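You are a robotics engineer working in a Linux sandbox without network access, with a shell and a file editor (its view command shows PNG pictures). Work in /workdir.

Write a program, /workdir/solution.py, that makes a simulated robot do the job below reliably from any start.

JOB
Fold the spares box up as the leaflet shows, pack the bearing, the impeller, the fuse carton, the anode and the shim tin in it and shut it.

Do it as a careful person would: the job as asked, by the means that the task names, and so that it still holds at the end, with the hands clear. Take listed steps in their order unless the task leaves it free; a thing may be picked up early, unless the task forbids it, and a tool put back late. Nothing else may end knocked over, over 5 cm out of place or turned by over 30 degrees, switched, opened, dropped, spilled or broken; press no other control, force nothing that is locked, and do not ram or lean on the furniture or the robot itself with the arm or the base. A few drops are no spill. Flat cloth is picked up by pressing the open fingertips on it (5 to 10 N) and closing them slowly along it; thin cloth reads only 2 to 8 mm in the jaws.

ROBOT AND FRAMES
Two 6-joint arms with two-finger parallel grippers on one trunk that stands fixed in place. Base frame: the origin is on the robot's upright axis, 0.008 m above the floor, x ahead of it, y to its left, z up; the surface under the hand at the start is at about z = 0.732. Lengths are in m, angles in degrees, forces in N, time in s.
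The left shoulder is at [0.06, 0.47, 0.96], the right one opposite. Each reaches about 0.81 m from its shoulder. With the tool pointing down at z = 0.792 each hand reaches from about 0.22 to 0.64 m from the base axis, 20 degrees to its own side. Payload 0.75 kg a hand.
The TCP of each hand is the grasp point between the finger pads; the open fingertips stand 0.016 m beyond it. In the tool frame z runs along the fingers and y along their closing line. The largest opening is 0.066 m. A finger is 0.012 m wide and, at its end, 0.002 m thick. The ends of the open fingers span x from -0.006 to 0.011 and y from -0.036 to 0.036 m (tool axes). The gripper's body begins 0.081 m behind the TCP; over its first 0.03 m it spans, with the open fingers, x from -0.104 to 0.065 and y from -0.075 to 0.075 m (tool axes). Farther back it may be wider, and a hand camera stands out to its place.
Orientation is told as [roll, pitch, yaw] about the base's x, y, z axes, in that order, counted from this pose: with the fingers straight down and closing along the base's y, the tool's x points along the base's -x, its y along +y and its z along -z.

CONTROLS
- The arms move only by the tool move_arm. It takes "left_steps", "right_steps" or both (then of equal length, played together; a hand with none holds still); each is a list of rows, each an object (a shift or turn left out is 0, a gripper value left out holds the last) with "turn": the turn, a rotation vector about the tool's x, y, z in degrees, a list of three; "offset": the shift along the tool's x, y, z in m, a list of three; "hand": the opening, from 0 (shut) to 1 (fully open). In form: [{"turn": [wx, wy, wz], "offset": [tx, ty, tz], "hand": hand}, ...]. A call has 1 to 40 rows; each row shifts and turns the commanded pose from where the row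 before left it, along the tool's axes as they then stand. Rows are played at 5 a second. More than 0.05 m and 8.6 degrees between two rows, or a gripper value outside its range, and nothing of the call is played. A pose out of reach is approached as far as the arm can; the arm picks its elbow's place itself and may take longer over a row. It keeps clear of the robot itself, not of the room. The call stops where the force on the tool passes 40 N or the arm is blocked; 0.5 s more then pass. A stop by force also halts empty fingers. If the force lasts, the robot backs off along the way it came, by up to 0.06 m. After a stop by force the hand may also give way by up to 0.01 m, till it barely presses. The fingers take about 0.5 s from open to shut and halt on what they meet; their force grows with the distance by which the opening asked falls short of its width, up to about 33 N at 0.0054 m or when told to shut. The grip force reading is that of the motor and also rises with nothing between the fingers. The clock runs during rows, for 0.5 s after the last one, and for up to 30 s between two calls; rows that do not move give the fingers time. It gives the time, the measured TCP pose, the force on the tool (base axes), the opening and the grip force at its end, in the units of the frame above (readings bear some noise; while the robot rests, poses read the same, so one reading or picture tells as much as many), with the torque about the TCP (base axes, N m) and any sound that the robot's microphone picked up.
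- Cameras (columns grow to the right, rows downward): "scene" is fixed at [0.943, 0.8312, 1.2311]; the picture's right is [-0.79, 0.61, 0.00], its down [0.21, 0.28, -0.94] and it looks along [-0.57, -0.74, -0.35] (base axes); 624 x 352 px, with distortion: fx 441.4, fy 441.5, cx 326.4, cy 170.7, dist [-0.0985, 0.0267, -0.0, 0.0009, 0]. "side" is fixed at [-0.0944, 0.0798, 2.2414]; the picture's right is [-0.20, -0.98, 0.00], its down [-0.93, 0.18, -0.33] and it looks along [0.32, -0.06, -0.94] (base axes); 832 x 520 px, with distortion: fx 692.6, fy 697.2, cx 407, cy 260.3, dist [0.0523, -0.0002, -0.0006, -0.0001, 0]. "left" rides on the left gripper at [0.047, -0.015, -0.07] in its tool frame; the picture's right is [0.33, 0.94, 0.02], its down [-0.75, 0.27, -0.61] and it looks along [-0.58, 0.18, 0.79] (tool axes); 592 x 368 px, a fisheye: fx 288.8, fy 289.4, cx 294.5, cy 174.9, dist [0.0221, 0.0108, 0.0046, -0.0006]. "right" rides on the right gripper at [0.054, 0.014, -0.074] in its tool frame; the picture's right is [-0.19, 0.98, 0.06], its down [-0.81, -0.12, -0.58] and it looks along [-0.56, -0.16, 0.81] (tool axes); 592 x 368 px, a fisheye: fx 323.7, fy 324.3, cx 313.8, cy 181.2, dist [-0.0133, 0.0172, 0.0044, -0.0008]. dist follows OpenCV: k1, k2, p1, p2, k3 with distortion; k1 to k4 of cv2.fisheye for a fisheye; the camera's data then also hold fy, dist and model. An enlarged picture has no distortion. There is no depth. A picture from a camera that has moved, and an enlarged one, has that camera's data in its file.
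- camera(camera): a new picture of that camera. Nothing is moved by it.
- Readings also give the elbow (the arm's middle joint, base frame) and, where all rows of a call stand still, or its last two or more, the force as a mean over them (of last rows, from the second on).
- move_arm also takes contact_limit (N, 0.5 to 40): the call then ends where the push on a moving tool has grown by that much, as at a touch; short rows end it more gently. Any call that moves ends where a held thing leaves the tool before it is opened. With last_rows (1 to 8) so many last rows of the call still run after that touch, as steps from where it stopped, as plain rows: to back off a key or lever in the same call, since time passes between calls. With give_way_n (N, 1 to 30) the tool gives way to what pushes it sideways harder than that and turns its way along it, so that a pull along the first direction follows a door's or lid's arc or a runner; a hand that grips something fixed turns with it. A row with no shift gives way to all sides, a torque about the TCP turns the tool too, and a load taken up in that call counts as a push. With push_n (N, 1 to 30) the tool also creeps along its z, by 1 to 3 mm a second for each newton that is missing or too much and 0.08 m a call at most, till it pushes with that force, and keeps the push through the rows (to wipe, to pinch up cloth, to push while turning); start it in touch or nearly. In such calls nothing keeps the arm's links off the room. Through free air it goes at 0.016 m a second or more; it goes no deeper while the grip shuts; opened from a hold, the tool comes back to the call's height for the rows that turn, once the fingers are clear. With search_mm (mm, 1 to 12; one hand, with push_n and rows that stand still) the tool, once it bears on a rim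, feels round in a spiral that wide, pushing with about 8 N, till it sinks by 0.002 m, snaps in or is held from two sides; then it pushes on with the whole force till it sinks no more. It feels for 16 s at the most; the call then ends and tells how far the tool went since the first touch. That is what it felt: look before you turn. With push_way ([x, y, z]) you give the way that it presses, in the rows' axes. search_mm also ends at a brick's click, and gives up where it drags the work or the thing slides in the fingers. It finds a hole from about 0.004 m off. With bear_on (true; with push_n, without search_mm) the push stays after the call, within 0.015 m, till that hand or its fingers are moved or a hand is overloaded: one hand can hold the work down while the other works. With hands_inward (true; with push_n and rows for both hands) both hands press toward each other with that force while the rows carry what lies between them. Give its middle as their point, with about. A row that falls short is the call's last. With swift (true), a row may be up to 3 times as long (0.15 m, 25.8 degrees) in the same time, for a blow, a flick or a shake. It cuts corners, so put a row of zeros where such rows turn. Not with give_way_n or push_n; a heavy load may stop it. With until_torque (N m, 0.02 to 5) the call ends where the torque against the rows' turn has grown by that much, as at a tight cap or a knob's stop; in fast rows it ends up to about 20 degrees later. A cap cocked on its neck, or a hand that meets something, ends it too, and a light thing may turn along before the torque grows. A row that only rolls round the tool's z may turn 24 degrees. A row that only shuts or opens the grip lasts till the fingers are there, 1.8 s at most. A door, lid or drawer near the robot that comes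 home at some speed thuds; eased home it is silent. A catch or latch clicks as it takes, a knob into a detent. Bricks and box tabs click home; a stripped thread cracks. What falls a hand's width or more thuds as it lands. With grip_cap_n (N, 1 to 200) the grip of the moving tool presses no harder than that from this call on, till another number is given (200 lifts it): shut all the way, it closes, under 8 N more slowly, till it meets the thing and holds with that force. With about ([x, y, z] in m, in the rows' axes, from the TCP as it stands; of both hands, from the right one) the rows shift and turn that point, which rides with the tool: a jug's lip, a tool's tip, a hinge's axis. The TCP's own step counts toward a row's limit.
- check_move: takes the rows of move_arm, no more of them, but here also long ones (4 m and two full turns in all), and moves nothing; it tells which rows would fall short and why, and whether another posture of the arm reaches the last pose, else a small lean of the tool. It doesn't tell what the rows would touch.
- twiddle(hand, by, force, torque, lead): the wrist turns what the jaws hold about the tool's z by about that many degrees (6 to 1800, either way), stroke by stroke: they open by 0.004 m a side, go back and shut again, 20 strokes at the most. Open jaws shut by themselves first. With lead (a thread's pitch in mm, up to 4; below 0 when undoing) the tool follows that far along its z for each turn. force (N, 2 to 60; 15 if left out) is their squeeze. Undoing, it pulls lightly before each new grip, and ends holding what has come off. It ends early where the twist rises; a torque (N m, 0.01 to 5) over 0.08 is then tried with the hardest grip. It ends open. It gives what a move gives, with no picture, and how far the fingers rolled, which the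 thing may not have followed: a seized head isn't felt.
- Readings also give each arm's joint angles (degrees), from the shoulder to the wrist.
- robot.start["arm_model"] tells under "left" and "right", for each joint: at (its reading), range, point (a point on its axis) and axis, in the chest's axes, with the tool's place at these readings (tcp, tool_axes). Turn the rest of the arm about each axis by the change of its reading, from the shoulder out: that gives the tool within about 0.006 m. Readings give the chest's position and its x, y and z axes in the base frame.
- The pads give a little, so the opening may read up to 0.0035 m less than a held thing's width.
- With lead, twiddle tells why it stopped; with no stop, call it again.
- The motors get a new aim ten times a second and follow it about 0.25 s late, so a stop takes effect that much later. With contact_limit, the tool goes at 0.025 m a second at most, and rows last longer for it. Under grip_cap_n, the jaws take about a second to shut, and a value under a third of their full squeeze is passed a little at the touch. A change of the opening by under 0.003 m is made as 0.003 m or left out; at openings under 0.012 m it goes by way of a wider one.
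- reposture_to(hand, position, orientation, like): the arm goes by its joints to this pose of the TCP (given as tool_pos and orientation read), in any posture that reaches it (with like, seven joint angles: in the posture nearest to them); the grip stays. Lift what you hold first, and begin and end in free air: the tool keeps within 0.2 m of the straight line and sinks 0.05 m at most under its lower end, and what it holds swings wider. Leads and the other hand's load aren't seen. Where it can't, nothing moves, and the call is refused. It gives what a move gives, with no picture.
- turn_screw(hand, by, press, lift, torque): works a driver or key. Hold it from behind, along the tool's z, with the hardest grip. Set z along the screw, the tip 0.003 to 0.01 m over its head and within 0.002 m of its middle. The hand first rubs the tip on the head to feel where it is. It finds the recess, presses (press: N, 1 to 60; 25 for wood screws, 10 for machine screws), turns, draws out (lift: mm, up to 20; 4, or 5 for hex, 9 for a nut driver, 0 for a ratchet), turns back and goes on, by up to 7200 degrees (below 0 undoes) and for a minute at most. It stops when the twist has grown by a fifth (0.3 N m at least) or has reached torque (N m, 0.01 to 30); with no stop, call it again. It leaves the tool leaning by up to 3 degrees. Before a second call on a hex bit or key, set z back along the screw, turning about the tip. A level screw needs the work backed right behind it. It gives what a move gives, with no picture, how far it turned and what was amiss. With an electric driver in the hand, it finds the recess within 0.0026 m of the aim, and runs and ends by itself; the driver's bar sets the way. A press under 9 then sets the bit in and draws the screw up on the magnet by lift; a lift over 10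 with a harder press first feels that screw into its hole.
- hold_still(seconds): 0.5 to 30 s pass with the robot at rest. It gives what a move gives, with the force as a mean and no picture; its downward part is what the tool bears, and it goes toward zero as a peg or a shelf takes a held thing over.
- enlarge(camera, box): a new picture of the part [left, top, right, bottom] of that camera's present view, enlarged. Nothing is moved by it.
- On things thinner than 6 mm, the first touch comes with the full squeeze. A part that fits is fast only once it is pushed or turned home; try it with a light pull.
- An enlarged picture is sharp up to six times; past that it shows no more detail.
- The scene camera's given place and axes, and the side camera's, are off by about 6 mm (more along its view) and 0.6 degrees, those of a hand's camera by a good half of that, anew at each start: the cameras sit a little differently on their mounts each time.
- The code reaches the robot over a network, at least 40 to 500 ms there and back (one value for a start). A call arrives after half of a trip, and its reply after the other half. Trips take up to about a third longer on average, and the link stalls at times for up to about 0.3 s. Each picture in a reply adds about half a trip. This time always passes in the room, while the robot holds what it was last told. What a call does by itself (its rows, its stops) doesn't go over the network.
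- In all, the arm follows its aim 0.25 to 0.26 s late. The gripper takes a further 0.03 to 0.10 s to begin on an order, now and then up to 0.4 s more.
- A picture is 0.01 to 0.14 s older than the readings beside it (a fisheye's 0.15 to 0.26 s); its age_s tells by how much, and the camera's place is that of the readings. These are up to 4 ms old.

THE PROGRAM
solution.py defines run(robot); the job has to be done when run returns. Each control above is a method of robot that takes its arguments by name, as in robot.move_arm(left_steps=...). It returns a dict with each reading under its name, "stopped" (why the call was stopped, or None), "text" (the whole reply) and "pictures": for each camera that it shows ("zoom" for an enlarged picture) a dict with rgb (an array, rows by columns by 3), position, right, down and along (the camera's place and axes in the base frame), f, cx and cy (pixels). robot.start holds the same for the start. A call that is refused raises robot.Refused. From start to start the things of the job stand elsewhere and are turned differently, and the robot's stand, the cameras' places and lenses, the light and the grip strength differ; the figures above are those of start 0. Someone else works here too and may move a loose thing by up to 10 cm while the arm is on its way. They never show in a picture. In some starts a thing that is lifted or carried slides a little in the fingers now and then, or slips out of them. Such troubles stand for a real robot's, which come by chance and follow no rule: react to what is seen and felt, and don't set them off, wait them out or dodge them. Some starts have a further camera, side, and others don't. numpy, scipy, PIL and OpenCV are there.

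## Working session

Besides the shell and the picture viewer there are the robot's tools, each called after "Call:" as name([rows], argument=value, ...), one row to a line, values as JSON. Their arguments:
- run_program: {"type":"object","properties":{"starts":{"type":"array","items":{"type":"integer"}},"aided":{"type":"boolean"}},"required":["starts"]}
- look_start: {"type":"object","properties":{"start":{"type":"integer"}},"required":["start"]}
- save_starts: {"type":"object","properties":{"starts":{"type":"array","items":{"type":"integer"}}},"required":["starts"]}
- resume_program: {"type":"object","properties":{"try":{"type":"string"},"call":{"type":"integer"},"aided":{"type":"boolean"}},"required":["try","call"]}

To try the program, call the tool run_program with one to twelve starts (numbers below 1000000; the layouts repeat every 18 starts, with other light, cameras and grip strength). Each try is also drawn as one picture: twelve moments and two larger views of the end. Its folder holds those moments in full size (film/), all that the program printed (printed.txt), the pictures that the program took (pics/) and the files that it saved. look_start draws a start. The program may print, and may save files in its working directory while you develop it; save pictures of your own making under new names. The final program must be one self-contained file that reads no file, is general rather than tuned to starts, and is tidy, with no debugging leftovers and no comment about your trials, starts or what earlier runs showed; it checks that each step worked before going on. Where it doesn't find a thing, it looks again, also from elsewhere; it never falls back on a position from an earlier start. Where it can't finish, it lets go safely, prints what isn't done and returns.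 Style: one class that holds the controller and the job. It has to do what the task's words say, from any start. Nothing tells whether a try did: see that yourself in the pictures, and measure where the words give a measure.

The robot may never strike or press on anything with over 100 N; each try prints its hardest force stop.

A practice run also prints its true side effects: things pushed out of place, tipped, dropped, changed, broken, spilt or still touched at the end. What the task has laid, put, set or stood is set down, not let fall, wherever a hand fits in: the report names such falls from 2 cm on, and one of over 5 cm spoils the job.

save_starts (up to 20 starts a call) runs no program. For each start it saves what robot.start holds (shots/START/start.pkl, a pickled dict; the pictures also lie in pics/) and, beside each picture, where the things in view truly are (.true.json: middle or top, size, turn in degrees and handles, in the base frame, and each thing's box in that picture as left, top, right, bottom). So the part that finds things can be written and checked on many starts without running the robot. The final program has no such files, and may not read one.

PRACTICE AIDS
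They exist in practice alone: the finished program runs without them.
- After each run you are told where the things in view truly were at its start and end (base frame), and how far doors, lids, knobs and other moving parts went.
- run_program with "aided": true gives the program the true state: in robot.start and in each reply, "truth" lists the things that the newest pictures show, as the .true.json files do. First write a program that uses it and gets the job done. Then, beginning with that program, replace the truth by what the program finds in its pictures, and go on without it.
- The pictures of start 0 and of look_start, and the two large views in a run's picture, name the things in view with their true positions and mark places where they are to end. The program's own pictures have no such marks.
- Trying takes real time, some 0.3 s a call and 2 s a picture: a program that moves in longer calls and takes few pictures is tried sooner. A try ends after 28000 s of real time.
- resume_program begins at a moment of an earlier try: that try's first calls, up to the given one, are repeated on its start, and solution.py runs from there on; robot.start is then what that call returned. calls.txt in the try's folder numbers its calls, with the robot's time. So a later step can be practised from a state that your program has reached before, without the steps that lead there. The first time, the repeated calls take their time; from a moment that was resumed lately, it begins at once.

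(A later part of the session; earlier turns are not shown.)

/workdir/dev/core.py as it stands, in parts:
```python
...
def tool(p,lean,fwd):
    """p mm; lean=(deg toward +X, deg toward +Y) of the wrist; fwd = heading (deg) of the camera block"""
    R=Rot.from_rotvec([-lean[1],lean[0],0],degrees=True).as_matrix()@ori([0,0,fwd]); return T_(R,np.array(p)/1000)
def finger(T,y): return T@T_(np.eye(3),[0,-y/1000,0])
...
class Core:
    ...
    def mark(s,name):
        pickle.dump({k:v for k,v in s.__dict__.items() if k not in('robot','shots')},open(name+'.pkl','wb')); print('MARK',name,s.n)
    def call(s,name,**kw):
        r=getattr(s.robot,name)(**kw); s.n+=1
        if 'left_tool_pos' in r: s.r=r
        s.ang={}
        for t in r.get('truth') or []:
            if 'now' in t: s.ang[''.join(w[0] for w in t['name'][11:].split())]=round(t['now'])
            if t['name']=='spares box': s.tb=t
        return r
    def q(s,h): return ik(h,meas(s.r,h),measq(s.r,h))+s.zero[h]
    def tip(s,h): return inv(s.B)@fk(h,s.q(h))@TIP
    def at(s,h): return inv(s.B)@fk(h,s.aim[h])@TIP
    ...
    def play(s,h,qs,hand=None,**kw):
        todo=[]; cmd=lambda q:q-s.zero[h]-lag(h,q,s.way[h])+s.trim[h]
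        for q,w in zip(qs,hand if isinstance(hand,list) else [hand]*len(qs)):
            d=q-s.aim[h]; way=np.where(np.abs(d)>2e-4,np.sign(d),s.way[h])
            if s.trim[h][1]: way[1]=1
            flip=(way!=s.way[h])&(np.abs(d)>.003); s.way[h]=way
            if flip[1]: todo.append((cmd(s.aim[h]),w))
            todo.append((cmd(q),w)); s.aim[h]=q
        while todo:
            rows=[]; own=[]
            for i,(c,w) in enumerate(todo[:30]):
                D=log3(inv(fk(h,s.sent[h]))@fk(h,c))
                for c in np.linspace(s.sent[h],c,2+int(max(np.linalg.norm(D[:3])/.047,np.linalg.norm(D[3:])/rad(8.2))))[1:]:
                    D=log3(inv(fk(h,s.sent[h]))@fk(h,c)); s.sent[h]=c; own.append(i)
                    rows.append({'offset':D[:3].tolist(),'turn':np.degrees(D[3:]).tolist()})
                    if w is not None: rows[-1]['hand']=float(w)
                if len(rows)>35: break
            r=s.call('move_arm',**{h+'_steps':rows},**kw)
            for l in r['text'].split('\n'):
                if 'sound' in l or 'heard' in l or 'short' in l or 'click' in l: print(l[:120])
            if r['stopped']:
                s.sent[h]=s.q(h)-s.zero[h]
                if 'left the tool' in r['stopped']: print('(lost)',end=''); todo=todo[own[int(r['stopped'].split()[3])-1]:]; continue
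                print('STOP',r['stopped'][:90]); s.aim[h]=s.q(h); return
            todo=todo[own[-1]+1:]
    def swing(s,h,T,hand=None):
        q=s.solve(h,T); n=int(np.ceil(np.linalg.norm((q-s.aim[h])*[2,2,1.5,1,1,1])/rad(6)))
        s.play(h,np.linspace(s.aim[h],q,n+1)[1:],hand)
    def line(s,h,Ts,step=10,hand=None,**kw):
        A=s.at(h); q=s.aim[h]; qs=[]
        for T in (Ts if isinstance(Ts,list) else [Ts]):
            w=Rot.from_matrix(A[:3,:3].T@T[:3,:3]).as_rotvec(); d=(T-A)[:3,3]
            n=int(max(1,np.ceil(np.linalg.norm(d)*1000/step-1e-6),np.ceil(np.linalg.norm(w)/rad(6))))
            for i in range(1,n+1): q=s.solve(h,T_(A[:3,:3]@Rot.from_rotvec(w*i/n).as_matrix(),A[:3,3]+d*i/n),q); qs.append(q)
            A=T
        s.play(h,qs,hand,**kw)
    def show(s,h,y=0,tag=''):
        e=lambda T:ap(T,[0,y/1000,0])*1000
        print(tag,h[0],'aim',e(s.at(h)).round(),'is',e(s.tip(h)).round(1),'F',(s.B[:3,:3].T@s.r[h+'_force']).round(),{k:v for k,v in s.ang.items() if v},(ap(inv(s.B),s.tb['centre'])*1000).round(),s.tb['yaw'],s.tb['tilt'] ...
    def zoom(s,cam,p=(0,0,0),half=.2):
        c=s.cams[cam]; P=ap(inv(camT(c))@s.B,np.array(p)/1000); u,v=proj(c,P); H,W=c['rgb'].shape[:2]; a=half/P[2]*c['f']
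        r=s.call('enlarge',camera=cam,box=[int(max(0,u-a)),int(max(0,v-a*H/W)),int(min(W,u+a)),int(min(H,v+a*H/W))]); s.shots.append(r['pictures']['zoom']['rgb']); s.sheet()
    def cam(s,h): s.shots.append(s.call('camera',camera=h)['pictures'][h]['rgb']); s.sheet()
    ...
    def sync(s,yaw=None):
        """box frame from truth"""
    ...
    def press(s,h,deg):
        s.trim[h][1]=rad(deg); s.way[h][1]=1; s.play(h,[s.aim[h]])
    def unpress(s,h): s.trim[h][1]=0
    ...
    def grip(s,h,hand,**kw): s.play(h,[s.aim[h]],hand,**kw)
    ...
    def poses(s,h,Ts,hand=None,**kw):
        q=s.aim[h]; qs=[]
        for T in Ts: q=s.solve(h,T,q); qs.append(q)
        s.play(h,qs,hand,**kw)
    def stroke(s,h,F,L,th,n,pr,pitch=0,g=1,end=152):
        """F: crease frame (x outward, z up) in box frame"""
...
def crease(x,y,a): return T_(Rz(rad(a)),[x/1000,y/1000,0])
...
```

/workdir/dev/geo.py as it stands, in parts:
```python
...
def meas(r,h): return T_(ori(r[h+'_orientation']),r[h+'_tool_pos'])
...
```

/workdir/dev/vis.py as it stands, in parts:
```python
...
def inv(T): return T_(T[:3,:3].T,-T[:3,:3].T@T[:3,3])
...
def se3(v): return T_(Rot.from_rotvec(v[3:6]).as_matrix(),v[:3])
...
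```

Call:
resume_program(try="040_start9", call=169, aided=true)

```text
start 9: the program ran to its end; ended at 356 s after 35 calls; force stops 0; side effects: sb box front is still touched; sb box inner is still touched; picture: runs/041_start9/film.png
truly, at the start (base frame, m): spares box middle [0.381, -0.103, 0.743], turned 21.0 degrees; bearing middle [0.384, -0.399, 0.752], turned 77.0 degrees; spares box inside top [0.38, -0.101, 0.744], turned 21.0 degrees; impeller middle [0.495, -0.364, 0.752], turned 123.0 degrees; fuse carton middle [0.675, -0.428, 0.751], turned -122.0 degrees; anode middle [0.54, 0.221, 0.751], turned 127.0 degrees; shim tin middle [0.339, 0.292, 0.752], turned -120.0 degrees; spares box lid middle [0.308, 0.091, 0.743], turned to 0.0 degrees (shut 90.0, open 0.0); spares box back wall middle [0.343, -0.003, 0.743], turned to -0.0 degrees (shut 90.0, open 0.0); spares box inner wall middle [0.438, -0.254, 0.743], turned to -0.0 degrees (shut 90.0, open 0.0); spares box right lid wing middle [0.411, 0.133, 0.743], turned to 0.0 degrees (shut 90.0, open 0.0); spares box wall top middle [0.428, -0.228, 0.743], turned to -0.0 degrees (shut 90.0, open 0.0); spares box left front ear middle [0.305, -0.246, 0.743], turned to -0.0 degrees (shut 90.0, open 0.0); spares box right back ear middle [0.457, 0.039, 0.743], turned to 0.0 degrees (shut 90.0, open 0.0); spares box front wall middle [0.418, -0.202, 0.743], turned to -0.0 degrees (shut 90.0, open 0.0); spares box lid flap middle [0.274, 0.182, 0.743], turned to 0.0 degrees (shut 90.0, open 0.0)
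truly, at the end (base frame, m): spares box middle [0.389, -0.1, 0.743], turned 6.0 degrees; bearing middle [0.384, -0.399, 0.752], turned 77.0 degrees; spares box inside top [0.389, -0.098, 0.744], turned 6.0 degrees; impeller middle [0.495, -0.364, 0.752], turned 123.0 degrees; fuse carton middle [0.675, -0.428, 0.751], turned -122.0 degrees; anode middle [0.54, 0.221, 0.751], turned 127.0 degrees; shim tin middle [0.339, 0.292, 0.752], turned -120.0 degrees; spares box wall top middle [0.397, -0.177, 0.793], turned to 71.6 degrees (shut 90.0, open 0.0); spares box inner wall middle [0.396, -0.174, 0.77], turned to 108.6 degrees (shut 90.0, open 0.0); spares box front wall middle [0.397, -0.181, 0.768], turned to 90.0 degrees (shut 90.0, open 0.0); spares box right front ear middle [0.464, -0.171, 0.768], turned to 89.6 degrees (shut 90.0, open 0.0); spares box lid flap middle [0.358, 0.203, 0.743], turned to 0.0 degrees (shut 90.0, open 0.0); spares box right side middle [0.486, -0.09, 0.768], turned to 88.4 degrees (shut 90.0, open 0.0); spares box left side middle [0.293, -0.109, 0.768], turned to 90.9 degrees (shut 90.0, open 0.0); spares box lid middle [0.368, 0.107, 0.743], turned to 0.0 degrees (shut 90.0, open 0.0); spares box right lid wing middle [0.478, 0.121, 0.743], turned to 0.0 degrees (shut 90.0, open 0.0)
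truly, parts that move: spares box lid turns from 90 (shut) to 0 (open) degrees: 0 at the start, 0 to 0 on the way, 0 at the end; spares box back wall turns from 90 (shut) to 0 (open) degrees: -0 at the start, -1 to 0.4 on the way, -0 at the end; spares box inner wall turns from 90 (shut) to 0 (open) degrees: -0 at the start, -0 to 110.6 on the way, 108.6 at the end; spares box right lid wing turns from 90 (shut) to 0 (open) degrees: 0 at the start, 0 to 0.2 on the way, 0 at the end; spares box wall top turns from 90 (shut) to 0 (open) degrees: -0 at the start, -0 to 97 on the way, 71.6 at the end; spares box left front ear turns from 90 (shut) to 0 (open) degrees: -0 at the start, -0 to 92.4 on the way, 89.6 at the end; spares box right back ear turns from 90 (shut) to 0 (open) degrees: 0 at the start, -1.2 to 1.5 on the way, 1.4 at the end; spares box front wall turns from 90 (shut) to 0 (open) degrees: -0 at the start, -0 to 90.6 on the way, 90 at the end
p fw90 wt70 iw108 :None w39 N0 P8 @0,-0,18 | 
p fw90 wt70 iw108 :None w39 N0 P17 @0,-0,18 | 
_grip_force: 0.1
right_joint angles: [40.0, 29.3, 0.0, 98.0, -4.0, 50.0, 101.4]
right_elbow: [0.2118, -0.3421, 1.1931]
right joints allow a turn about the tool's z of: [70.0, -270.0]
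chest position: [-0.0002, 0.0001, 0.96]
chest axes: [[1.0, 0.0, 0.0003], [0.0, 1.0, -0.0001], [-0.0003, 0.0001, 1.0]]
off fw90 wt70 iw108 :None w39 N0 P-8 @0,-0,18 | 
moved fw90 wt71 iw109 :None w8 N34 P14 @0,-0,6 | 
[ 0.389 -0.1  ]
1 rbe2 :None w66 N0 P2 @0,-0,6 | 
off rbe2 :None w66 N0 P-8 @0,-0,6 | 
-1 lbe1 :None w66 N0 P2 @0,-0,6 | 
off lbe1 :None w66 N0 P-8 @0,-0,6 | 
MARK a 193
c:0 w54 N0 P3 @-0,-0,6 | 21:0 w51 N0 P3 @-0,-0,6 | 38:0 w47 N0 P4 @-0,-0,6 | off:0 w64 N0 P-4 @-0,-0,6 | 
MARK b 203
```

```bash
cd /workdir && python3 - <<'E'
import sys; sys.path.insert(0,'dev')
from core import *
class R: start={}
for f in('039_start9/a','039_start9/b','040_start9/c','041_start9/a','041_start9/b'):
    s=Core(R(),f'runs/{f}.pkl')
    for h in HANDS: print(f,h,s.at(h)[:3,3]*1000,s.tip(h)[:3,3]*1000,np.degrees(s.q(h)-s.zero[h]-s.sent[h]),s.r[h+'_force'])
print(s.r['text'][:1500]); print([k for k in s.r if 'left' not in k])
E
```

```text
039_start9/a left [97. 25. 28.] [95.01  23.314 29.018] [-0.039 -0.911  0.053 -0.14  -0.112 -0.299] [-12.8, 12.9, 13.2]
039_start9/a right [ -87.279 -164.595   68.109] [ -87.267 -164.554   68.095] [-0.054  0.126 -0.407 -0.59   0.47   0.973] [3.4, 0.2, 5.7]
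039_start9/b left [97. 25. 28.] [100.181  24.239  28.811] [ 0.343 -0.743 -0.246  0.215 -0.131 -0.488] [1.3, 1.1, 1.7]
039_start9/b right [-55. -78.  12.] [-50.874 -76.566  20.382] [-0.183 -1.056  0.666  0.14  -0.219 -0.596] [-10.6, -10.2, 5.0]
040_start9/c left [97. 25. 28.] [100.485  24.474  28.707] [ 0.366 -0.766 -0.177  0.215 -0.192 -0.377] [1.0, -0.3, -0.5]
040_start9/c right [-57. -78. 100.] [-54.083 -77.731 109.912] [-0.272  0.984  0.451 -0.248  0.255 -0.15 ] [-0.6, -2.7, -7.1]
041_start9/a left [-34.738 104.677  90.   ] [-31.393  98.436 113.621] [ 0.086  0.287  0.727 -0.091 -0.828 -0.223] [0.2, 0.0, -7.4]
041_start9/a right [  0.041 -78.712  23.   ] [  3.993 -77.158  29.151] [-0.22  -1.512 -0.263 -0.313  0.769 -0.325] [-10.1, -9.7, 13.9]
041_start9/b left [  0.058 302.443  75.   ] [  2.61  299.195  92.394] [ 0.169 -0.336  0.144 -0.772 -0.384 -0.038] [9.3, -8.5, -4.3]
041_start9/b right [  0.042 -78.844  23.   ] [  3.894 -77.277  29.252] [-0.211 -1.535 -0.244 -0.313  0.773 -0.316] [-10.1, -9.0, 12.8]
time_s: 355.8
left_tool_pos: [0.3656, 0.2071, 0.8504]
left_orientation: [0.1, -2.0, 5.6]
left_force: [9.3, -8.5, -4.3]
left_mean force: [8.99, -8.79, -4.77]
left_wrist_torque: [-0.17, -0.24, -0.05]
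left_opening: 0.0636
left_grip_force: 0.0
left_joint angles: [41.5, 19.1, 0.0, 106.4, -1.9, 53.3, 48.2]
left_elbow: [0.1759, 0.3681, 1.2241]
right_tool_pos: [0.4042, -0.1655, 0.7887]
right_orientation: [-1.0, -4.1, 8.5]
right_force: [-10.1, -9.0, 12.8]
right_mean force: [-9.46, -9.27, 13.4]
right_wrist_torque: [-0.06, 0.01, 0.06]
right_opening: 0.0082
right_grip_force: 33.4
right_joint angles: [42.8, 33.8, 0.0, 95.1, -4.1, 48.3, 37.0]
right_elbow: [0.2191, -0.323, 1.1759]
chest position: [-0.0002, -0.0, 0.96]
chest axes: [[1.0, 0.0, 0.0002], [0.0, 1.0, 0.0], [-0.0002, 0.0, 1.0]]
['stopped', 'text', 'time_s', 'right_tool_pos', 'right_orientation', 'right_force', 'right_mean force', 'right_wrist_torque', 'right_opening', 'right_grip_force', 'right_joint angles', 'right_elbow', 'chest position', 'chest axes', 'truth', 'pictures']
```

```bash
cd /workdir && python3 - <<'E'
p='dev/core.py'; t=open(p).read()
t=t.replace("""                s.sent[h]=s.q(h)-s.zero[h]
                if 'left""","""                for o in HANDS: s.sent[o]=s.q(o)-s.zero[o]
                o=HANDS[h=='left']
                if s.trim[o][1]: s.play(o,[s.aim[o]])
                if 'left""")
t=t.replace("""            for l in r['text'].split('\\n'):
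                if 'sound' in l or 'heard' in l or 'short' in l or 'click' in l: print(l[:120])
""","""            for l in r['text'].split('\\n'):
                if not l.startswith(('left','right','time_s','chest','stopped')): print(l[:120])
""")
t=t.replace("    def swing(","""    def fix(s,h):
        for k in range(2):
            d=s.q(h)-s.aim[h]; s.sent[h]=s.sent[h]+d; q=s.aim[h]; s.play(h,[q-rad(2)*np.ones(6),q])
    def swing(""")
open(p,'w').write(t)
E
cat > solution.py <<'E'
import sys; sys.path.insert(0,'/workdir/dev')
from core import *
sin=lambda a:np.sin(rad(a)); cos=lambda a:np.cos(rad(a))
def run(robot):
    s=Core(robot,'/workdir/runs/040_start9/c.pkl'); h='right'; L='left'
    def rec(a,ks='fw wt iw',h=h): print(a,*[f"{k}{s.ang[k]}" for k in ks.split() if k in s.ang],end=' '); s.rec('',h,'x'); print()
    s.unpress(L); s.grip(L,1); s.line(L,tool([104,70,100],[0,38],-90),step=20); s.sync()
    print(s.call('check_move',left_steps=[{'offset':[0,0,.001]}])['text']);print(s.call('check_move',left_steps=[{'offset':[0,0,1.5]}])['text'])
    for o in HANDS:
        T=meas(s.r,o); s.call('reposture_to',hand=o,position=T[:3,3].tolist(),orientation=rpy(T[:3,:3]).tolist(),like=s.r[o+'_joint angles']); s.sent[o]=ik(o,T,s.aim[o])
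    T=lambda x,z:tool([x,-74,z],[0,0],-80)
    s.swing(h,T(-20,80),hand=.6); s.cam(h); s.line(h,[T(-20,62),T(-20,52)]); s.press(h,2); rec('p'); s.show(h); s.press(h,2.8); rec('p'); s.unpress(h); s.line(h,T(-20,80)); rec('off')
    G=lambda z:tool([0,-78.4,z],[0,0],0)
    s.swing(h,G(80)); s.zoom('scene',(0,-75,10),.1); s.line(h,G(22),step=15); s.grip(h,0,grip_cap_n=200)
    s.B=T_(Rz(rad(5)),[.39,-.10,s.B[2,3]]); s.line(h,G(23),step=5); s.press(h,1.5); s.sync(); rec('moved')
    for g,n in((1,'rbe'),(-1,'lbe')):
        P=lambda a,z=20,r=42:finger(tool([g*(99-r*sin(a)),78+r*cos(a),z],[0,20],90),-33*g)
        s.swing(L,P(-20,90),hand=1); s.line(L,P(-20),step=20)
        s.line(L,[P(b) for b in range(-10,131,14)]); rec(g,n,L)
        s.line(L,[P(b) for b in(110,90,70,50)]+[P(50,90)],step=20); rec('off',n,L)
    s.sync(); s.mark('a')
    s.swing(L,tool([0,300,90],[0,0],0)); s.stroke(L,crease(0,283.8,90),41.5,0,'lf',2.2,0,-1); s.mark('b'); s.zoom('scene',(0,100,0),.3)
E
python3 dev/dry.py
```

```text
dry ok
```

Call:
resume_program(try="040_start9", call=169, aided=true)

```text
start 9: the program ran to its end; ended at 358 s after 41 calls; force stops 0; side effects: sb box front is still touched; sb box inner is still touched; picture: runs/042_start9/film.png
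truly, at the start (base frame, m): spares box middle [0.381, -0.103, 0.743], turned 21.0 degrees; bearing middle [0.384, -0.399, 0.752], turned 77.0 degrees; spares box inside top [0.38, -0.101, 0.744], turned 21.0 degrees; impeller middle [0.495, -0.364, 0.752], turned 123.0 degrees; fuse carton middle [0.675, -0.428, 0.751], turned -122.0 degrees; anode middle [0.54, 0.221, 0.751], turned 127.0 degrees; shim tin middle [0.339, 0.292, 0.752], turned -120.0 degrees; spares box lid middle [0.308, 0.091, 0.743], turned to 0.0 degrees (shut 90.0, open 0.0); spares box back wall middle [0.343, -0.003, 0.743], turned to -0.0 degrees (shut 90.0, open 0.0); spares box inner wall middle [0.438, -0.254, 0.743], turned to -0.0 degrees (shut 90.0, open 0.0); spares box right lid wing middle [0.411, 0.133, 0.743], turned to 0.0 degrees (shut 90.0, open 0.0); spares box wall top middle [0.428, -0.228, 0.743], turned to -0.0 degrees (shut 90.0, open 0.0); spares box left front ear middle [0.305, -0.246, 0.743], turned to -0.0 degrees (shut 90.0, open 0.0); spares box right back ear middle [0.457, 0.039, 0.743], turned to 0.0 degrees (shut 90.0, open 0.0); spares box front wall middle [0.418, -0.202, 0.743], turned to -0.0 degrees (shut 90.0, open 0.0); spares box lid flap middle [0.274, 0.182, 0.743], turned to 0.0 degrees (shut 90.0, open 0.0)
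truly, at the end (base frame, m): spares box middle [0.39, -0.103, 0.743], turned 6.0 degrees; bearing middle [0.384, -0.399, 0.752], turned 77.0 degrees; spares box inside top [0.39, -0.101, 0.744], turned 6.0 degrees; impeller middle [0.495, -0.364, 0.752], turned 123.0 degrees; fuse carton middle [0.675, -0.428, 0.751], turned -122.0 degrees; anode middle [0.54, 0.221, 0.751], turned 127.0 degrees; shim tin middle [0.339, 0.292, 0.752], turned -120.0 degrees; spares box inner wall middle [0.399, -0.177, 0.77], turned to 105.1 degrees (shut 90.0, open 0.0); spares box front wall middle [0.399, -0.184, 0.768], turned to 90.1 degrees (shut 90.0, open 0.0); spares box wall top middle [0.399, -0.18, 0.793], turned to 75.2 degrees (shut 90.0, open 0.0); spares box lid flap middle [0.357, 0.199, 0.743], turned to 0.1 degrees (shut 90.0, open 0.0); spares box right side middle [0.487, -0.092, 0.768], turned to 88.6 degrees (shut 90.0, open 0.0); spares box left side middle [0.294, -0.113, 0.768], turned to 88.6 degrees (shut 90.0, open 0.0); spares box lid middle [0.367, 0.103, 0.743], turned to -0.0 degrees (shut 90.0, open 0.0); spares box right lid wing middle [0.477, 0.119, 0.743], turned to 0.2 degrees (shut 90.0, open 0.0); spares box left lid wing middle [0.257, 0.094, 0.743], turned to 0.1 degrees (shut 90.0, open 0.0)
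truly, parts that move: spares box lid turns from 90 (shut) to 0 (open) degrees: 0 at the start, 0 to 0 on the way, -0 at the end; spares box back wall turns from 90 (shut) to 0 (open) degrees: -0 at the start, -0.4 to -0 on the way, 0 at the end; spares box inner wall turns from 90 (shut) to 0 (open) degrees: -0 at the start, -0 to 108.4 on the way, 105.1 at the end; spares box right lid wing turns from 90 (shut) to 0 (open) degrees: 0 at the start, 0 to 0.2 on the way, 0.2 at the end; spares box wall top turns from 90 (shut) to 0 (open) degrees: -0 at the start, -0 to 75.2 on the way, 75.2 at the end; spares box left front ear turns from 90 (shut) to 0 (open) degrees: -0 at the start, -0 to 89.8 on the way, 89.7 at the end; spares box right back ear turns from 90 (shut) to 0 (open) degrees: 0 at the start, -1.2 to 141.5 on the way, 71.4 at the end; spares box front wall turns from 90 (shut) to 0 (open) degrees: -0 at the start, -0 to 90.3 on the way, 90.1 at the end
every row is in reach
left hand would fall short: row 1 (row 1: joint 2 at its end (1 is at the shoulder); short by 1.35 m and 0.0 degrees; no clear posture reaches the last pose from here)
p fw90 wt70 iw108 :None w39 N0 P25 @0,-0,18 | 
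 r aim [-20. -74.  52.] is [-20.  -74.8  52.8] F [-7. -3. 25.] {'wt': 70, 'iw': 108, 'fw': 90, 'rbe': -1, 'ls': 90, 'rs': 90} [ 0. -0.  0.] 18.0 0
p fw90 wt70 iw108 :None w39 N0 P31 @0,-0,18 | 
off fw90 wt70 iw108 :None w39 N0 P-8 @0,-0,18 | 
moved fw90 wt74 iw107 :None w8 N33 P14 @-0,-0,6 | 
1 rbe142 :None w66 N0 P3 @-0,1,6 | 
off rbe72 :None w66 N0 P-8 @-0,1,6 | 
-1 lbe134 :None w66 N0 P3 @3,-3,6 | 
off lbe67 :None w66 N0 P-7 @3,-3,6 | 
MARK a 199
c:0 w55 N3 P16 @-1,1,6 | 21:0 w52 N0 P15 @-1,1,6 | 38:0 w48 N0 P14 @-1,1,6 | off:0 w66 N0 P-5 @-1,1,6 | 
MARK b 209
```

View /workdir/runs/042_start9/sheet.png

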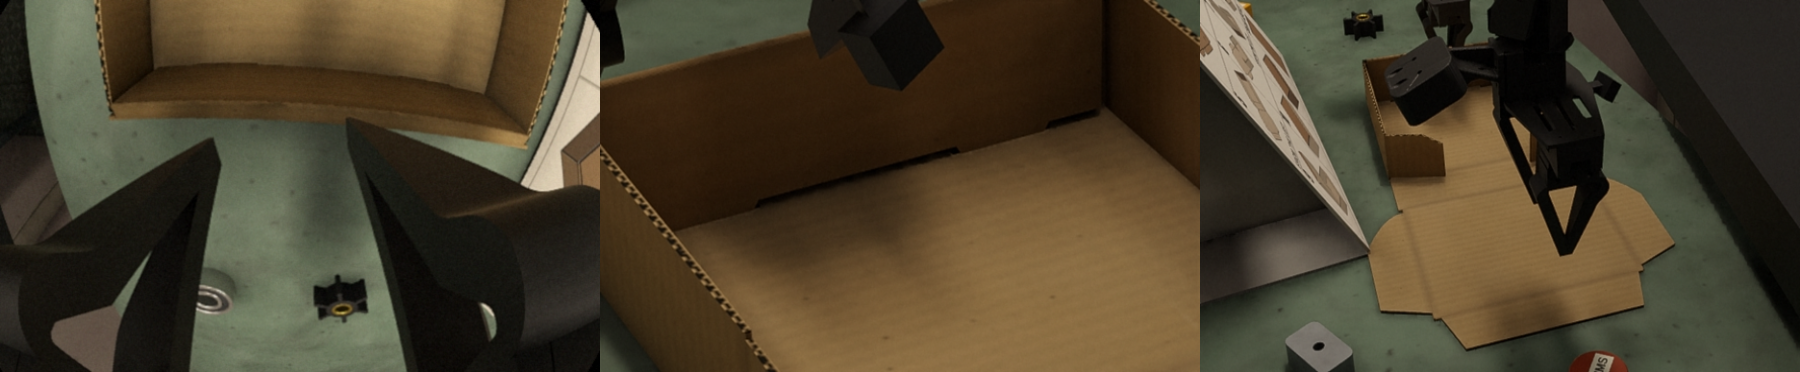

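```bash
cd /workdir && cat >> dev/core.py <<'E'
def prise(s,h,F,L,n,pr,g=1,roll=-2.5,top=38):
    sin=lambda a:np.sin(rad(a)); cos=lambda a:np.cos(rad(a)); W=lambda:s.r[h+'_opening']*1000
    def P(d,z,a,w): return F@T_(Ry(-rad(a))@ori([0,0,90*g]),[-d/1000,0,z/1000])@T_(np.eye(3),[0,-g*w/2000,0])
    d=62-L; u=lambda:(inv(F)@s.tip(h))[0,3]*1000
    s.line(h,P(d,60,roll,66),hand=1,step=15)
    for k in range(5):
        s.line(h,[P(d,14,roll,66),P(d,4,roll,66)],hand=1,step=15); s.press(h,pr); u0=u(); T=inv(F)@s.tip(h)
        s.grip(h,53/66,grip_cap_n=12); print('roll',roll,'is',np.degrees(T[0,2]).round(1),(T[2,3]*1000).round(1),'du',round(u()-u0,1),end=' '); s.rec('c',h,n)
        if s.r[h+'_grip_force']>7 and W()>55.5 and u()-u0<1: break
        roll+=1 if u()>u0 else -1.3; s.unpress(h); s.line(h,P(d,25,roll,66),hand=1); print()
    else: return
    w=W(); d0=d-33+w/2
    plan=lambda a:L*np.sqrt(1-((2+d0*sin(a))/L)**2)+d0*cos(a)
    for A in ((3,9,15,21),(27,33,top)):
        s.poses(h,[P(d0+1+.15*a,3,a,plan(a)) for a in A],[(plan(a)-8)/66 for a in A]); s.rec(A[-1],h,n)
    w=min(66,W()+6); s.trim[h][1]=rad(.8); s.grip(h,w/66)
    ws=np.linspace(w,66,6); s.poses(h,[P(d0+.1*a,3,a,w) for a,w in zip(np.linspace(33,5,6),ws)],list(ws/66)); s.unpress(h)
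    s.line(h,P(d0,75,0,66),step=15); s.rec('off',h,n); s.sync(); print()
E
cat > solution.py <<'E'
import sys; sys.path.insert(0,'/workdir/dev')
from core import *
sin=lambda a:np.sin(rad(a)); cos=lambda a:np.cos(rad(a))
def run(robot):
    s=Core(robot,'/workdir/runs/042_start9/a.pkl'); h='right'; L='left'
    def rec(a,ks='fw wt iw',h=h): print(a,*[f"{k}{s.ang[k]}" for k in ks.split() if k in s.ang],end=' '); s.rec('',h,'x'); print()
    G=lambda z,l=0:tool([0,-78.4,z],[0,l],0)
    s.unpress(h); s.grip(h,.3); s.line(h,[G(30),G(15)]); rec('open')
    for cap in (200,12,12):
        s.grip(h,0,grip_cap_n=cap); s.grip(h,0); rec(cap); s.grip(h,.25)
    rec('open'); s.grip(h,0); s.line(h,[G(15,3),G(15,6),G(15,9)]); rec('roll'); s.grip(h,.25); rec('open'); s.line(h,G(15)); s.grip(h,0,grip_cap_n=200); s.line(h,[G(15,3),G(15,6)]); rec('roll'); s.grip(h,.3); rec('open')
    s.line(h,G(22)); s.grip(h,0); s.press(h,1.5); s.sync()
    s.swing(L,tool([0,300,90],[0,0],0)); prise(s,L,crease(0,283.8,90),41.5,'lf',2.7,-1); s.mark('b')
    P=lambda y,z,l:tool([0,y+5,z],[0,l],90)
    s.swing(L,P(334,60,20),hand=.6); s.line(L,[P(334,14,20),P(334,4,20)],step=15)
    def A(a): r=np.interp(a,[0,4,12,40],[246,236,226,215]); return P(82+r*cos(a),max(4,r*sin(a)),np.interp(a,[20,60],[20,45]))
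    last=-2
    for a in (10,30,60,90,100):
        s.line(L,[A(b) for b in np.linspace(last,a,1+(a-last)//3)[1:]],step=15); last=a; rec(a,'bw l lf rbe lbe',L)
    s.zoom('scene',(0,100,50),.3); s.line(L,[A(b) for b in range(95,35,-5)]+[P(330,160,30)],step=20); rec('off','bw l lf rbe lbe',L); s.mark('c')
E
python3 dev/dry.py
```

```text
dry ok
```

Call:
resume_program(try="042_start9", call=199, aided=true)

```text
start 9: the program ran to its end; ended at 406 s after 42 calls; force stops 0; side effects: sb box front is still touched; sb box inner is still touched; picture: runs/043_start9/film.png
truly, at the start (base frame, m): spares box middle [0.381, -0.103, 0.743], turned 21.0 degrees; bearing middle [0.384, -0.399, 0.752], turned 77.0 degrees; spares box inside top [0.38, -0.101, 0.744], turned 21.0 degrees; impeller middle [0.495, -0.364, 0.752], turned 123.0 degrees; fuse carton middle [0.675, -0.428, 0.751], turned -122.0 degrees; anode middle [0.54, 0.221, 0.751], turned 127.0 degrees; shim tin middle [0.339, 0.292, 0.752], turned -120.0 degrees; spares box lid middle [0.308, 0.091, 0.743], turned to 0.0 degrees (shut 90.0, open 0.0); spares box back wall middle [0.343, -0.003, 0.743], turned to -0.0 degrees (shut 90.0, open 0.0); spares box inner wall middle [0.438, -0.254, 0.743], turned to -0.0 degrees (shut 90.0, open 0.0); spares box right lid wing middle [0.411, 0.133, 0.743], turned to 0.0 degrees (shut 90.0, open 0.0); spares box wall top middle [0.428, -0.228, 0.743], turned to -0.0 degrees (shut 90.0, open 0.0); spares box left front ear middle [0.305, -0.246, 0.743], turned to -0.0 degrees (shut 90.0, open 0.0); spares box right back ear middle [0.457, 0.039, 0.743], turned to 0.0 degrees (shut 90.0, open 0.0); spares box front wall middle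 [0.418, -0.202, 0.743], turned to -0.0 degrees (shut 90.0, open 0.0); spares box lid flap middle [0.274, 0.182, 0.743], turned to 0.0 degrees (shut 90.0, open 0.0)
truly, at the end (base frame, m): spares box middle [0.393, -0.105, 0.743], turned 7.0 degrees; bearing middle [0.384, -0.399, 0.752], turned 77.0 degrees; spares box inside top [0.393, -0.103, 0.745], turned 7.0 degrees; impeller middle [0.495, -0.364, 0.752], turned 123.0 degrees; fuse carton middle [0.675, -0.428, 0.751], turned -122.0 degrees; anode middle [0.54, 0.221, 0.751], turned 127.0 degrees; shim tin middle [0.395, 0.264, 0.752], turned -118.0 degrees; spares box wall top middle [0.403, -0.183, 0.793], turned to 80.9 degrees (shut 90.0, open 0.0); spares box inner wall middle [0.402, -0.18, 0.769], turned to 99.6 degrees (shut 90.0, open 0.0); spares box front wall middle [0.403, -0.186, 0.768], turned to 89.7 degrees (shut 90.0, open 0.0); spares box left front ear middle [0.335, -0.191, 0.768], turned to 89.6 degrees (shut 90.0, open 0.0); spares box right side middle [0.489, -0.093, 0.768], turned to 88.8 degrees (shut 90.0, open 0.0); spares box left side middle [0.296, -0.117, 0.768], turned to 88.9 degrees (shut 90.0, open 0.0); spares box lid flap middle [0.355, 0.196, 0.743], turned to 0.1 degrees (shut 90.0, open 0.0); spares box right back ear middle [0.452, -0.01, 0.768], turned to 71.2 degrees (shut 90.0, open 0.0); spares box left back ear middle [0.311, -0.026, 0.768], turned to 67.1 degrees (shut 90.0, open 0.0)
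truly, parts that move: spares box lid turns from 90 (shut) to 0 (open) degrees: 0 at the start, 0 to 0.1 on the way, 0.1 at the end; spares box back wall turns from 90 (shut) to 0 (open) degrees: -0 at the start, -0.4 to 1 on the way, -0.1 at the end; spares box inner wall turns from 90 (shut) to 0 (open) degrees: -0 at the start, -0 to 108.4 on the way, 99.6 at the end; spares box right lid wing turns from 90 (shut) to 0 (open) degrees: 0 at the start, 0 to 0.2 on the way, 0.2 at the end; spares box wall top turns from 90 (shut) to 0 (open) degrees: -0 at the start, -0 to 80.9 on the way, 80.9 at the end; spares box left front ear turns from 90 (shut) to 0 (open) degrees: -0 at the start, -0 to 90 on the way, 89.6 at the end; spares box right back ear turns from 90 (shut) to 0 (open) degrees: 0 at the start, -1.2 to 141.5 on the way, 71.2 at the end; spares box front wall turns from 90 (shut) to 0 (open) degrees: -0 at the start, -0 to 90.5 on the way, 89.7 at the end
open fw90 wt75 iw104 :None w20 N0 P4 @-0,-0,6 | 
200 fw90 wt77 iw104 :None w8 N34 P6 @-0,-1,6 | 
12 fw90 wt78 iw103 :None w9 N10 P3 @-0,-1,7 | 
12 fw90 wt78 iw102 :None w9 N22 P2 @-0,-1,6 | 
open fw90 wt78 iw101 :None w16 N0 P4 @-0,-2,6 | 
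heard: click, click
roll fw90 wt80 iw100 :None w10 N15 P4 @1,-1,7 tilt1 | 
open fw90 wt80 iw99 :None w17 N0 P2 @1,-1,7 | 
roll fw90 wt81 iw100 :None w9 N33 P6 @2,-1,7 tilt1 | 
open fw90 wt80 iw98 :None w20 N0 P3 @2,-1,7 | 
roll -2.5 is -2.2 0.1 du -1.0 c:0 w63 N9 P26 @-0,0,7 | 21:0 w49 N0 P21 @-0,0,7 | 38:0 w44 N0 P19 @-0,0,7 | off:0 w66 N0 P-5 @1,-0,7 | 
MARK b 232
10 l0 lf0 :None w39 N0 P-8 @0,-0,7 | 
30 l0 lf0 rbe71 :None w39 N0 P-9 @0,-0,7 | 
60 bw0 rbe71 lbe67 :None w39 N0 P1 @0,-0,7 | 
90 bw0 rbe71 lbe67 :None w39 N0 P-2 @0,-0,7 | 
100 bw0 rbe71 lbe67 :None w39 N0 P-3 @0,-0,7 | 
off lf0 rbe71 lbe67 :None w39 N0 P-3 @0,-0,7 | 
MARK c 241
```

```bash
cd /workdir && python3 - <<'E'
p='dev/core.py'; t=open(p).read()
t=t.replace("""    w=W(); d0=d-33+w/2
    plan=lambda a:L*np""","""    for a in (1,2,3,4): s.poses(h,[P(d-33+W()/2,4,roll+a,W())],(W()-8)/66); s.rec(roll+a,h,n)
    w=W(); d0=d-33+w/2
    plan=lambda a:L*np""")
open(p,'w').write(t)
p='solution.py'; t=open(p).read()
a=t.index("    G=lambda"); b=t.index("prise(s,L")
t=t[:a]+"    "+t[b:]
t=t.replace("042_start9/a.pkl","043_start9/b.pkl").replace("s.mark('b')","s.mark('b')\n    if s.ang.get('lf',9)<5: return")
open(p,'w').write(t)
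E
python3 dev/dry.py
```

```text
dry ok
```

Call:
resume_program(try="043_start9", call=232, aided=true)

```text
start 9: the program ran to its end; ended at 429 s after 23 calls; force stops 0; side effects: sb box front is still touched; sb box inner is still touched; picture: runs/044_start9/film.png
truly, at the start (base frame, m): spares box middle [0.381, -0.103, 0.743], turned 21.0 degrees; bearing middle [0.384, -0.399, 0.752], turned 77.0 degrees; spares box inside top [0.38, -0.101, 0.744], turned 21.0 degrees; impeller middle [0.495, -0.364, 0.752], turned 123.0 degrees; fuse carton middle [0.675, -0.428, 0.751], turned -122.0 degrees; anode middle [0.54, 0.221, 0.751], turned 127.0 degrees; shim tin middle [0.339, 0.292, 0.752], turned -120.0 degrees; spares box lid middle [0.308, 0.091, 0.743], turned to 0.0 degrees (shut 90.0, open 0.0); spares box back wall middle [0.343, -0.003, 0.743], turned to -0.0 degrees (shut 90.0, open 0.0); spares box inner wall middle [0.438, -0.254, 0.743], turned to -0.0 degrees (shut 90.0, open 0.0); spares box right lid wing middle [0.411, 0.133, 0.743], turned to 0.0 degrees (shut 90.0, open 0.0); spares box wall top middle [0.428, -0.228, 0.743], turned to -0.0 degrees (shut 90.0, open 0.0); spares box left front ear middle [0.305, -0.246, 0.743], turned to -0.0 degrees (shut 90.0, open 0.0); spares box right back ear middle [0.457, 0.039, 0.743], turned to 0.0 degrees (shut 90.0, open 0.0); spares box front wall middle [0.418, -0.202, 0.743], turned to -0.0 degrees (shut 90.0, open 0.0); spares box lid flap middle [0.274, 0.182, 0.743], turned to 0.0 degrees (shut 90.0, open 0.0)
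truly, at the end (base frame, m): spares box middle [0.393, -0.105, 0.743], turned 7.0 degrees; bearing middle [0.384, -0.399, 0.752], turned 77.0 degrees; spares box inside top [0.393, -0.103, 0.745], turned 7.0 degrees; impeller middle [0.495, -0.364, 0.752], turned 123.0 degrees; fuse carton middle [0.675, -0.428, 0.751], turned -122.0 degrees; anode middle [0.54, 0.221, 0.751], turned 127.0 degrees; shim tin middle [0.394, 0.265, 0.752], turned -118.0 degrees; spares box wall top middle [0.403, -0.183, 0.793], turned to 81.0 degrees (shut 90.0, open 0.0); spares box inner wall middle [0.402, -0.179, 0.769], turned to 99.5 degrees (shut 90.0, open 0.0); spares box front wall middle [0.403, -0.186, 0.768], turned to 89.6 degrees (shut 90.0, open 0.0); spares box right front ear middle [0.47, -0.174, 0.768], turned to 89.6 degrees (shut 90.0, open 0.0); spares box left front ear middle [0.335, -0.191, 0.768], turned to 89.6 degrees (shut 90.0, open 0.0); spares box right side middle [0.489, -0.093, 0.768], turned to 88.8 degrees (shut 90.0, open 0.0); spares box left side middle [0.297, -0.117, 0.768], turned to 88.8 degrees (shut 90.0, open 0.0); spares box lid flap middle [0.355, 0.197, 0.745], turned to 4.9 degrees (shut 90.0, open 0.0); spares box right back ear middle [0.452, -0.009, 0.768], turned to 71.2 degrees (shut 90.0, open 0.0)
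truly, parts that move: spares box lid turns from 90 (shut) to 0 (open) degrees: 0 at the start, 0 to 0.1 on the way, 0 at the end; spares box back wall turns from 90 (shut) to 0 (open) degrees: -0 at the start, -0.3 to 1 on the way, -0.3 at the end; spares box inner wall turns from 90 (shut) to 0 (open) degrees: -0 at the start, -0 to 105.8 on the way, 99.5 at the end; spares box right lid wing turns from 90 (shut) to 0 (open) degrees: 0 at the start, 0 to 0 on the way, 0 at the end; spares box wall top turns from 90 (shut) to 0 (open) degrees: -0 at the start, -0 to 81 on the way, 81 at the end; spares box left front ear turns from 90 (shut) to 0 (open) degrees: -0 at the start, -0 to 90 on the way, 89.6 at the end; spares box right back ear turns from 90 (shut) to 0 (open) degrees: 0 at the start, 0 to 71.2 on the way, 71.2 at the end; spares box front wall turns from 90 (shut) to 0 (open) degrees: -0 at the start, -0 to 90.5 on the way, 89.6 at the end
roll -2.5 is -2.3 -0.1 du 0.1 c:0 w66 N10 P30 @0,-0,7 | -1.5:0 w59 N0 P24 @0,-0,7 | -0.5:0 w53 N9 P21 @0,-0,7 | 0.5:0 w52 N10 P22 @0,-0,7 | 1.5:2 w52 N10 P21 @0,-0,7 | 21:5 w46 N0 P18 @0,-0,7 | 38:5 w41 N0 P17 @0,-0,7 | off:5 w66 N0 P-5 @0,-0,7 | 
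MARK b 246
10 l0 lf5 :None w39 N0 P-8 @0,-0,7 | 
30 l0 lf5 :None w39 N0 P-9 @0,-0,7 | 
60 rbe71 lbe67 :None w39 N0 P1 @0,-0,7 | 
90 rbe71 lbe67 :None w39 N0 P-2 @0,-0,7 | 
100 rbe71 lbe67 :None w39 N0 P-2 @0,-0,7 | 
off lf5 rbe71 :None w39 N0 P-3 @0,-0,7 | 
MARK c 255
```

```bash
cd /workdir && cat > solution.py <<'E'
import sys; sys.path.insert(0,'/workdir/dev')
from core import *
sin=lambda a:np.sin(rad(a)); cos=lambda a:np.cos(rad(a))
def RX(a): return se3([0,0,0,rad(a),0,0])
def RY(a): return se3([0,0,0,0,rad(a),0])
def at(*p): return T_(np.eye(3),np.array(p)/1000)
def run(robot):
    s=Core(robot,'/workdir/runs/044_start9/b.pkl'); h='right'; L='left'
    def rec(a,ks='bw l lf rlw llw',h=L): print(a,*[f"{k}{s.ang[k]}" for k in ks.split() if k in s.ang],end=' '); s.rec('',h,'x'); print()
    G=s.at(h); s.unpress(h); s.line(h,at(0,-83,3)@RX(7)@at(0,83,0)@G); rec('tilt')
    P=lambda y,z,l:tool([0,y+5,z],[0,l],90)
    def A(a): r=np.interp(a,[3,10,40],[240,226,215]); return P(82+r*cos(a),r*sin(a),np.interp(a,[20,60],[28,45]))
    s.swing(L,P(340,70,28),hand=.6); s.line(L,[P(340,13,28),A(3),A(6),A(10)],step=15); s.line(h,G); s.press(h,1.5); rec('under')
    s.line(L,[A(b) for b in range(13,99,5)],step=20); rec('up','bw l lf rbe lbe')
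    s.line(L,[A(b) for b in range(95,35,-5)]+[P(330,190,40)],step=20); rec('off'); s.sync(); s.mark('a')
    if s.ang.get('bw',45)<30: return
    Lid=lambda a:at(0,81.7,0)@RX(a)@at(0,-81.7,0)
    for g in(1,-1):
        T=lambda x,y,z:tool([x,y,z],[0,90],0 if g>0 else 180)
        W=lambda a,y:Lid(45)@at(92*g,0,0)@RY(-g*a)@T(28*g,y,0)
        s.swing(L,W(0,345),hand=.7); s.line(L,W(0,240),step=20); s.grip(L,0,grip_cap_n=200); rec('grip')
        for a0,a1 in((0,60),(60,120)): s.line(L,[W(a,240) for a in range(a0+10,a1+1,10)]); rec(a1)
        s.zoom('scene',(0,150,100),.25); s.line(L,[W(a,240) for a in range(110,59,-10)]); s.grip(L,.3); s.line(L,W(60,345),step=20); rec('off')
    s.mark('b')
E
python3 dev/dry.py
```

```text
[21] Exception('reach left [-0.12   0.268  0.186] [-47.771 -11.707 139.661 -63.608  26.971 177.29 ]')
```

```bash
cd /workdir && python3 - <<'E'
p='solution.py'; t=open(p).read()
t=t.replace("T=lambda x,y,z:tool([x,y,z],[0,90],0 if g>0 else 180)","T=lambda x,y,z:tool([x,y,z],[0,90],0)").replace(",240)",",251)").replace("28*g","26*g")
open(p,'w').write(t)
E
python3 dev/dry.py
```

```text
dry ok
```

Call:
resume_program(try="044_start9", call=246, aided=true)

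```text
start 9: the program ran to its end; ended at 428 s after 8 calls; force stops 0; side effects: sb box front is still touched; sb box inner is still touched; picture: runs/045_start9/film.png
truly, at the start (base frame, m): spares box middle [0.381, -0.103, 0.743], turned 21.0 degrees; bearing middle [0.384, -0.399, 0.752], turned 77.0 degrees; spares box inside top [0.38, -0.101, 0.744], turned 21.0 degrees; impeller middle [0.495, -0.364, 0.752], turned 123.0 degrees; fuse carton middle [0.675, -0.428, 0.751], turned -122.0 degrees; anode middle [0.54, 0.221, 0.751], turned 127.0 degrees; shim tin middle [0.339, 0.292, 0.752], turned -120.0 degrees; spares box lid middle [0.308, 0.091, 0.743], turned to 0.0 degrees (shut 90.0, open 0.0); spares box back wall middle [0.343, -0.003, 0.743], turned to -0.0 degrees (shut 90.0, open 0.0); spares box inner wall middle [0.438, -0.254, 0.743], turned to -0.0 degrees (shut 90.0, open 0.0); spares box right lid wing middle [0.411, 0.133, 0.743], turned to 0.0 degrees (shut 90.0, open 0.0); spares box wall top middle [0.428, -0.228, 0.743], turned to -0.0 degrees (shut 90.0, open 0.0); spares box left front ear middle [0.305, -0.246, 0.743], turned to -0.0 degrees (shut 90.0, open 0.0); spares box right back ear middle [0.457, 0.039, 0.743], turned to 0.0 degrees (shut 90.0, open 0.0); spares box front wall middle [0.418, -0.202, 0.743], turned to -0.0 degrees (shut 90.0, open 0.0); spares box lid flap middle [0.274, 0.182, 0.743], turned to 0.0 degrees (shut 90.0, open 0.0)
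truly, at the end (base frame, m): spares box middle [0.396, -0.108, 0.743], turned 7.0 degrees; bearing middle [0.384, -0.399, 0.752], turned 77.0 degrees; spares box inside top [0.396, -0.107, 0.745], turned 7.0 degrees; impeller middle [0.495, -0.364, 0.752], turned 123.0 degrees; fuse carton middle [0.675, -0.428, 0.751], turned -122.0 degrees; anode middle [0.54, 0.221, 0.751], turned 127.0 degrees; shim tin middle [0.391, 0.266, 0.752], turned -119.0 degrees; spares box wall top middle [0.405, -0.186, 0.793], turned to 81.0 degrees (shut 90.0, open 0.0); spares box inner wall middle [0.405, -0.183, 0.769], turned to 99.5 degrees (shut 90.0, open 0.0); spares box front wall middle [0.406, -0.189, 0.768], turned to 90.3 degrees (shut 90.0, open 0.0); spares box right side middle [0.492, -0.096, 0.768], turned to 88.9 degrees (shut 90.0, open 0.0); spares box left side middle [0.299, -0.121, 0.768], turned to 88.9 degrees (shut 90.0, open 0.0); spares box lid flap middle [0.359, 0.188, 0.784], turned to 7.3 degrees (shut 90.0, open 0.0); spares box right back ear middle [0.455, -0.013, 0.768], turned to 71.2 degrees (shut 90.0, open 0.0); spares box left back ear middle [0.314, -0.029, 0.768], turned to 67.2 degrees (shut 90.0, open 0.0); spares box back wall middle [0.383, -0.003, 0.743], turned to -0.4 degrees (shut 90.0, open 0.0)
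truly, parts that move: spares box lid turns from 90 (shut) to 0 (open) degrees: 0 at the start, -0.8 to 13.2 on the way, 13.2 at the end; spares box back wall turns from 90 (shut) to 0 (open) degrees: -0 at the start, -0.4 to -0 on the way, -0.4 at the end; spares box inner wall turns from 90 (shut) to 0 (open) degrees: -0 at the start, -0 to 99.6 on the way, 99.5 at the end; spares box right lid wing turns from 90 (shut) to 0 (open) degrees: 0 at the start, -0.9 to 0.2 on the way, -0.9 at the end; spares box wall top turns from 90 (shut) to 0 (open) degrees: -0 at the start, -0 to 81 on the way, 81 at the end; spares box left front ear turns from 90 (shut) to 0 (open) degrees: -0 at the start, -0 to -0 on the way, -0 at the end; spares box right back ear turns from 90 (shut) to 0 (open) degrees: 0 at the start, 0 to 71.2 on the way, 71.2 at the end; spares box front wall turns from 90 (shut) to 0 (open) degrees: -0 at the start, -0 to 90.4 on the way, 90.3 at the end
tilt l-1 lf5 rlw-1 llw0 :None w66 N0 P-7 @0,-1,7 tilt6 | 
under l6 lf7 rlw-1 llw0 :None w39 N0 P-8 @3,-4,7 | 
up bw0 l13 rbe71 lbe67 :None w39 N0 P-2 @3,-3,7 | 
off bw0 lf7 :None w39 N0 P-2 @3,-3,7 | 
MARK a 254
```

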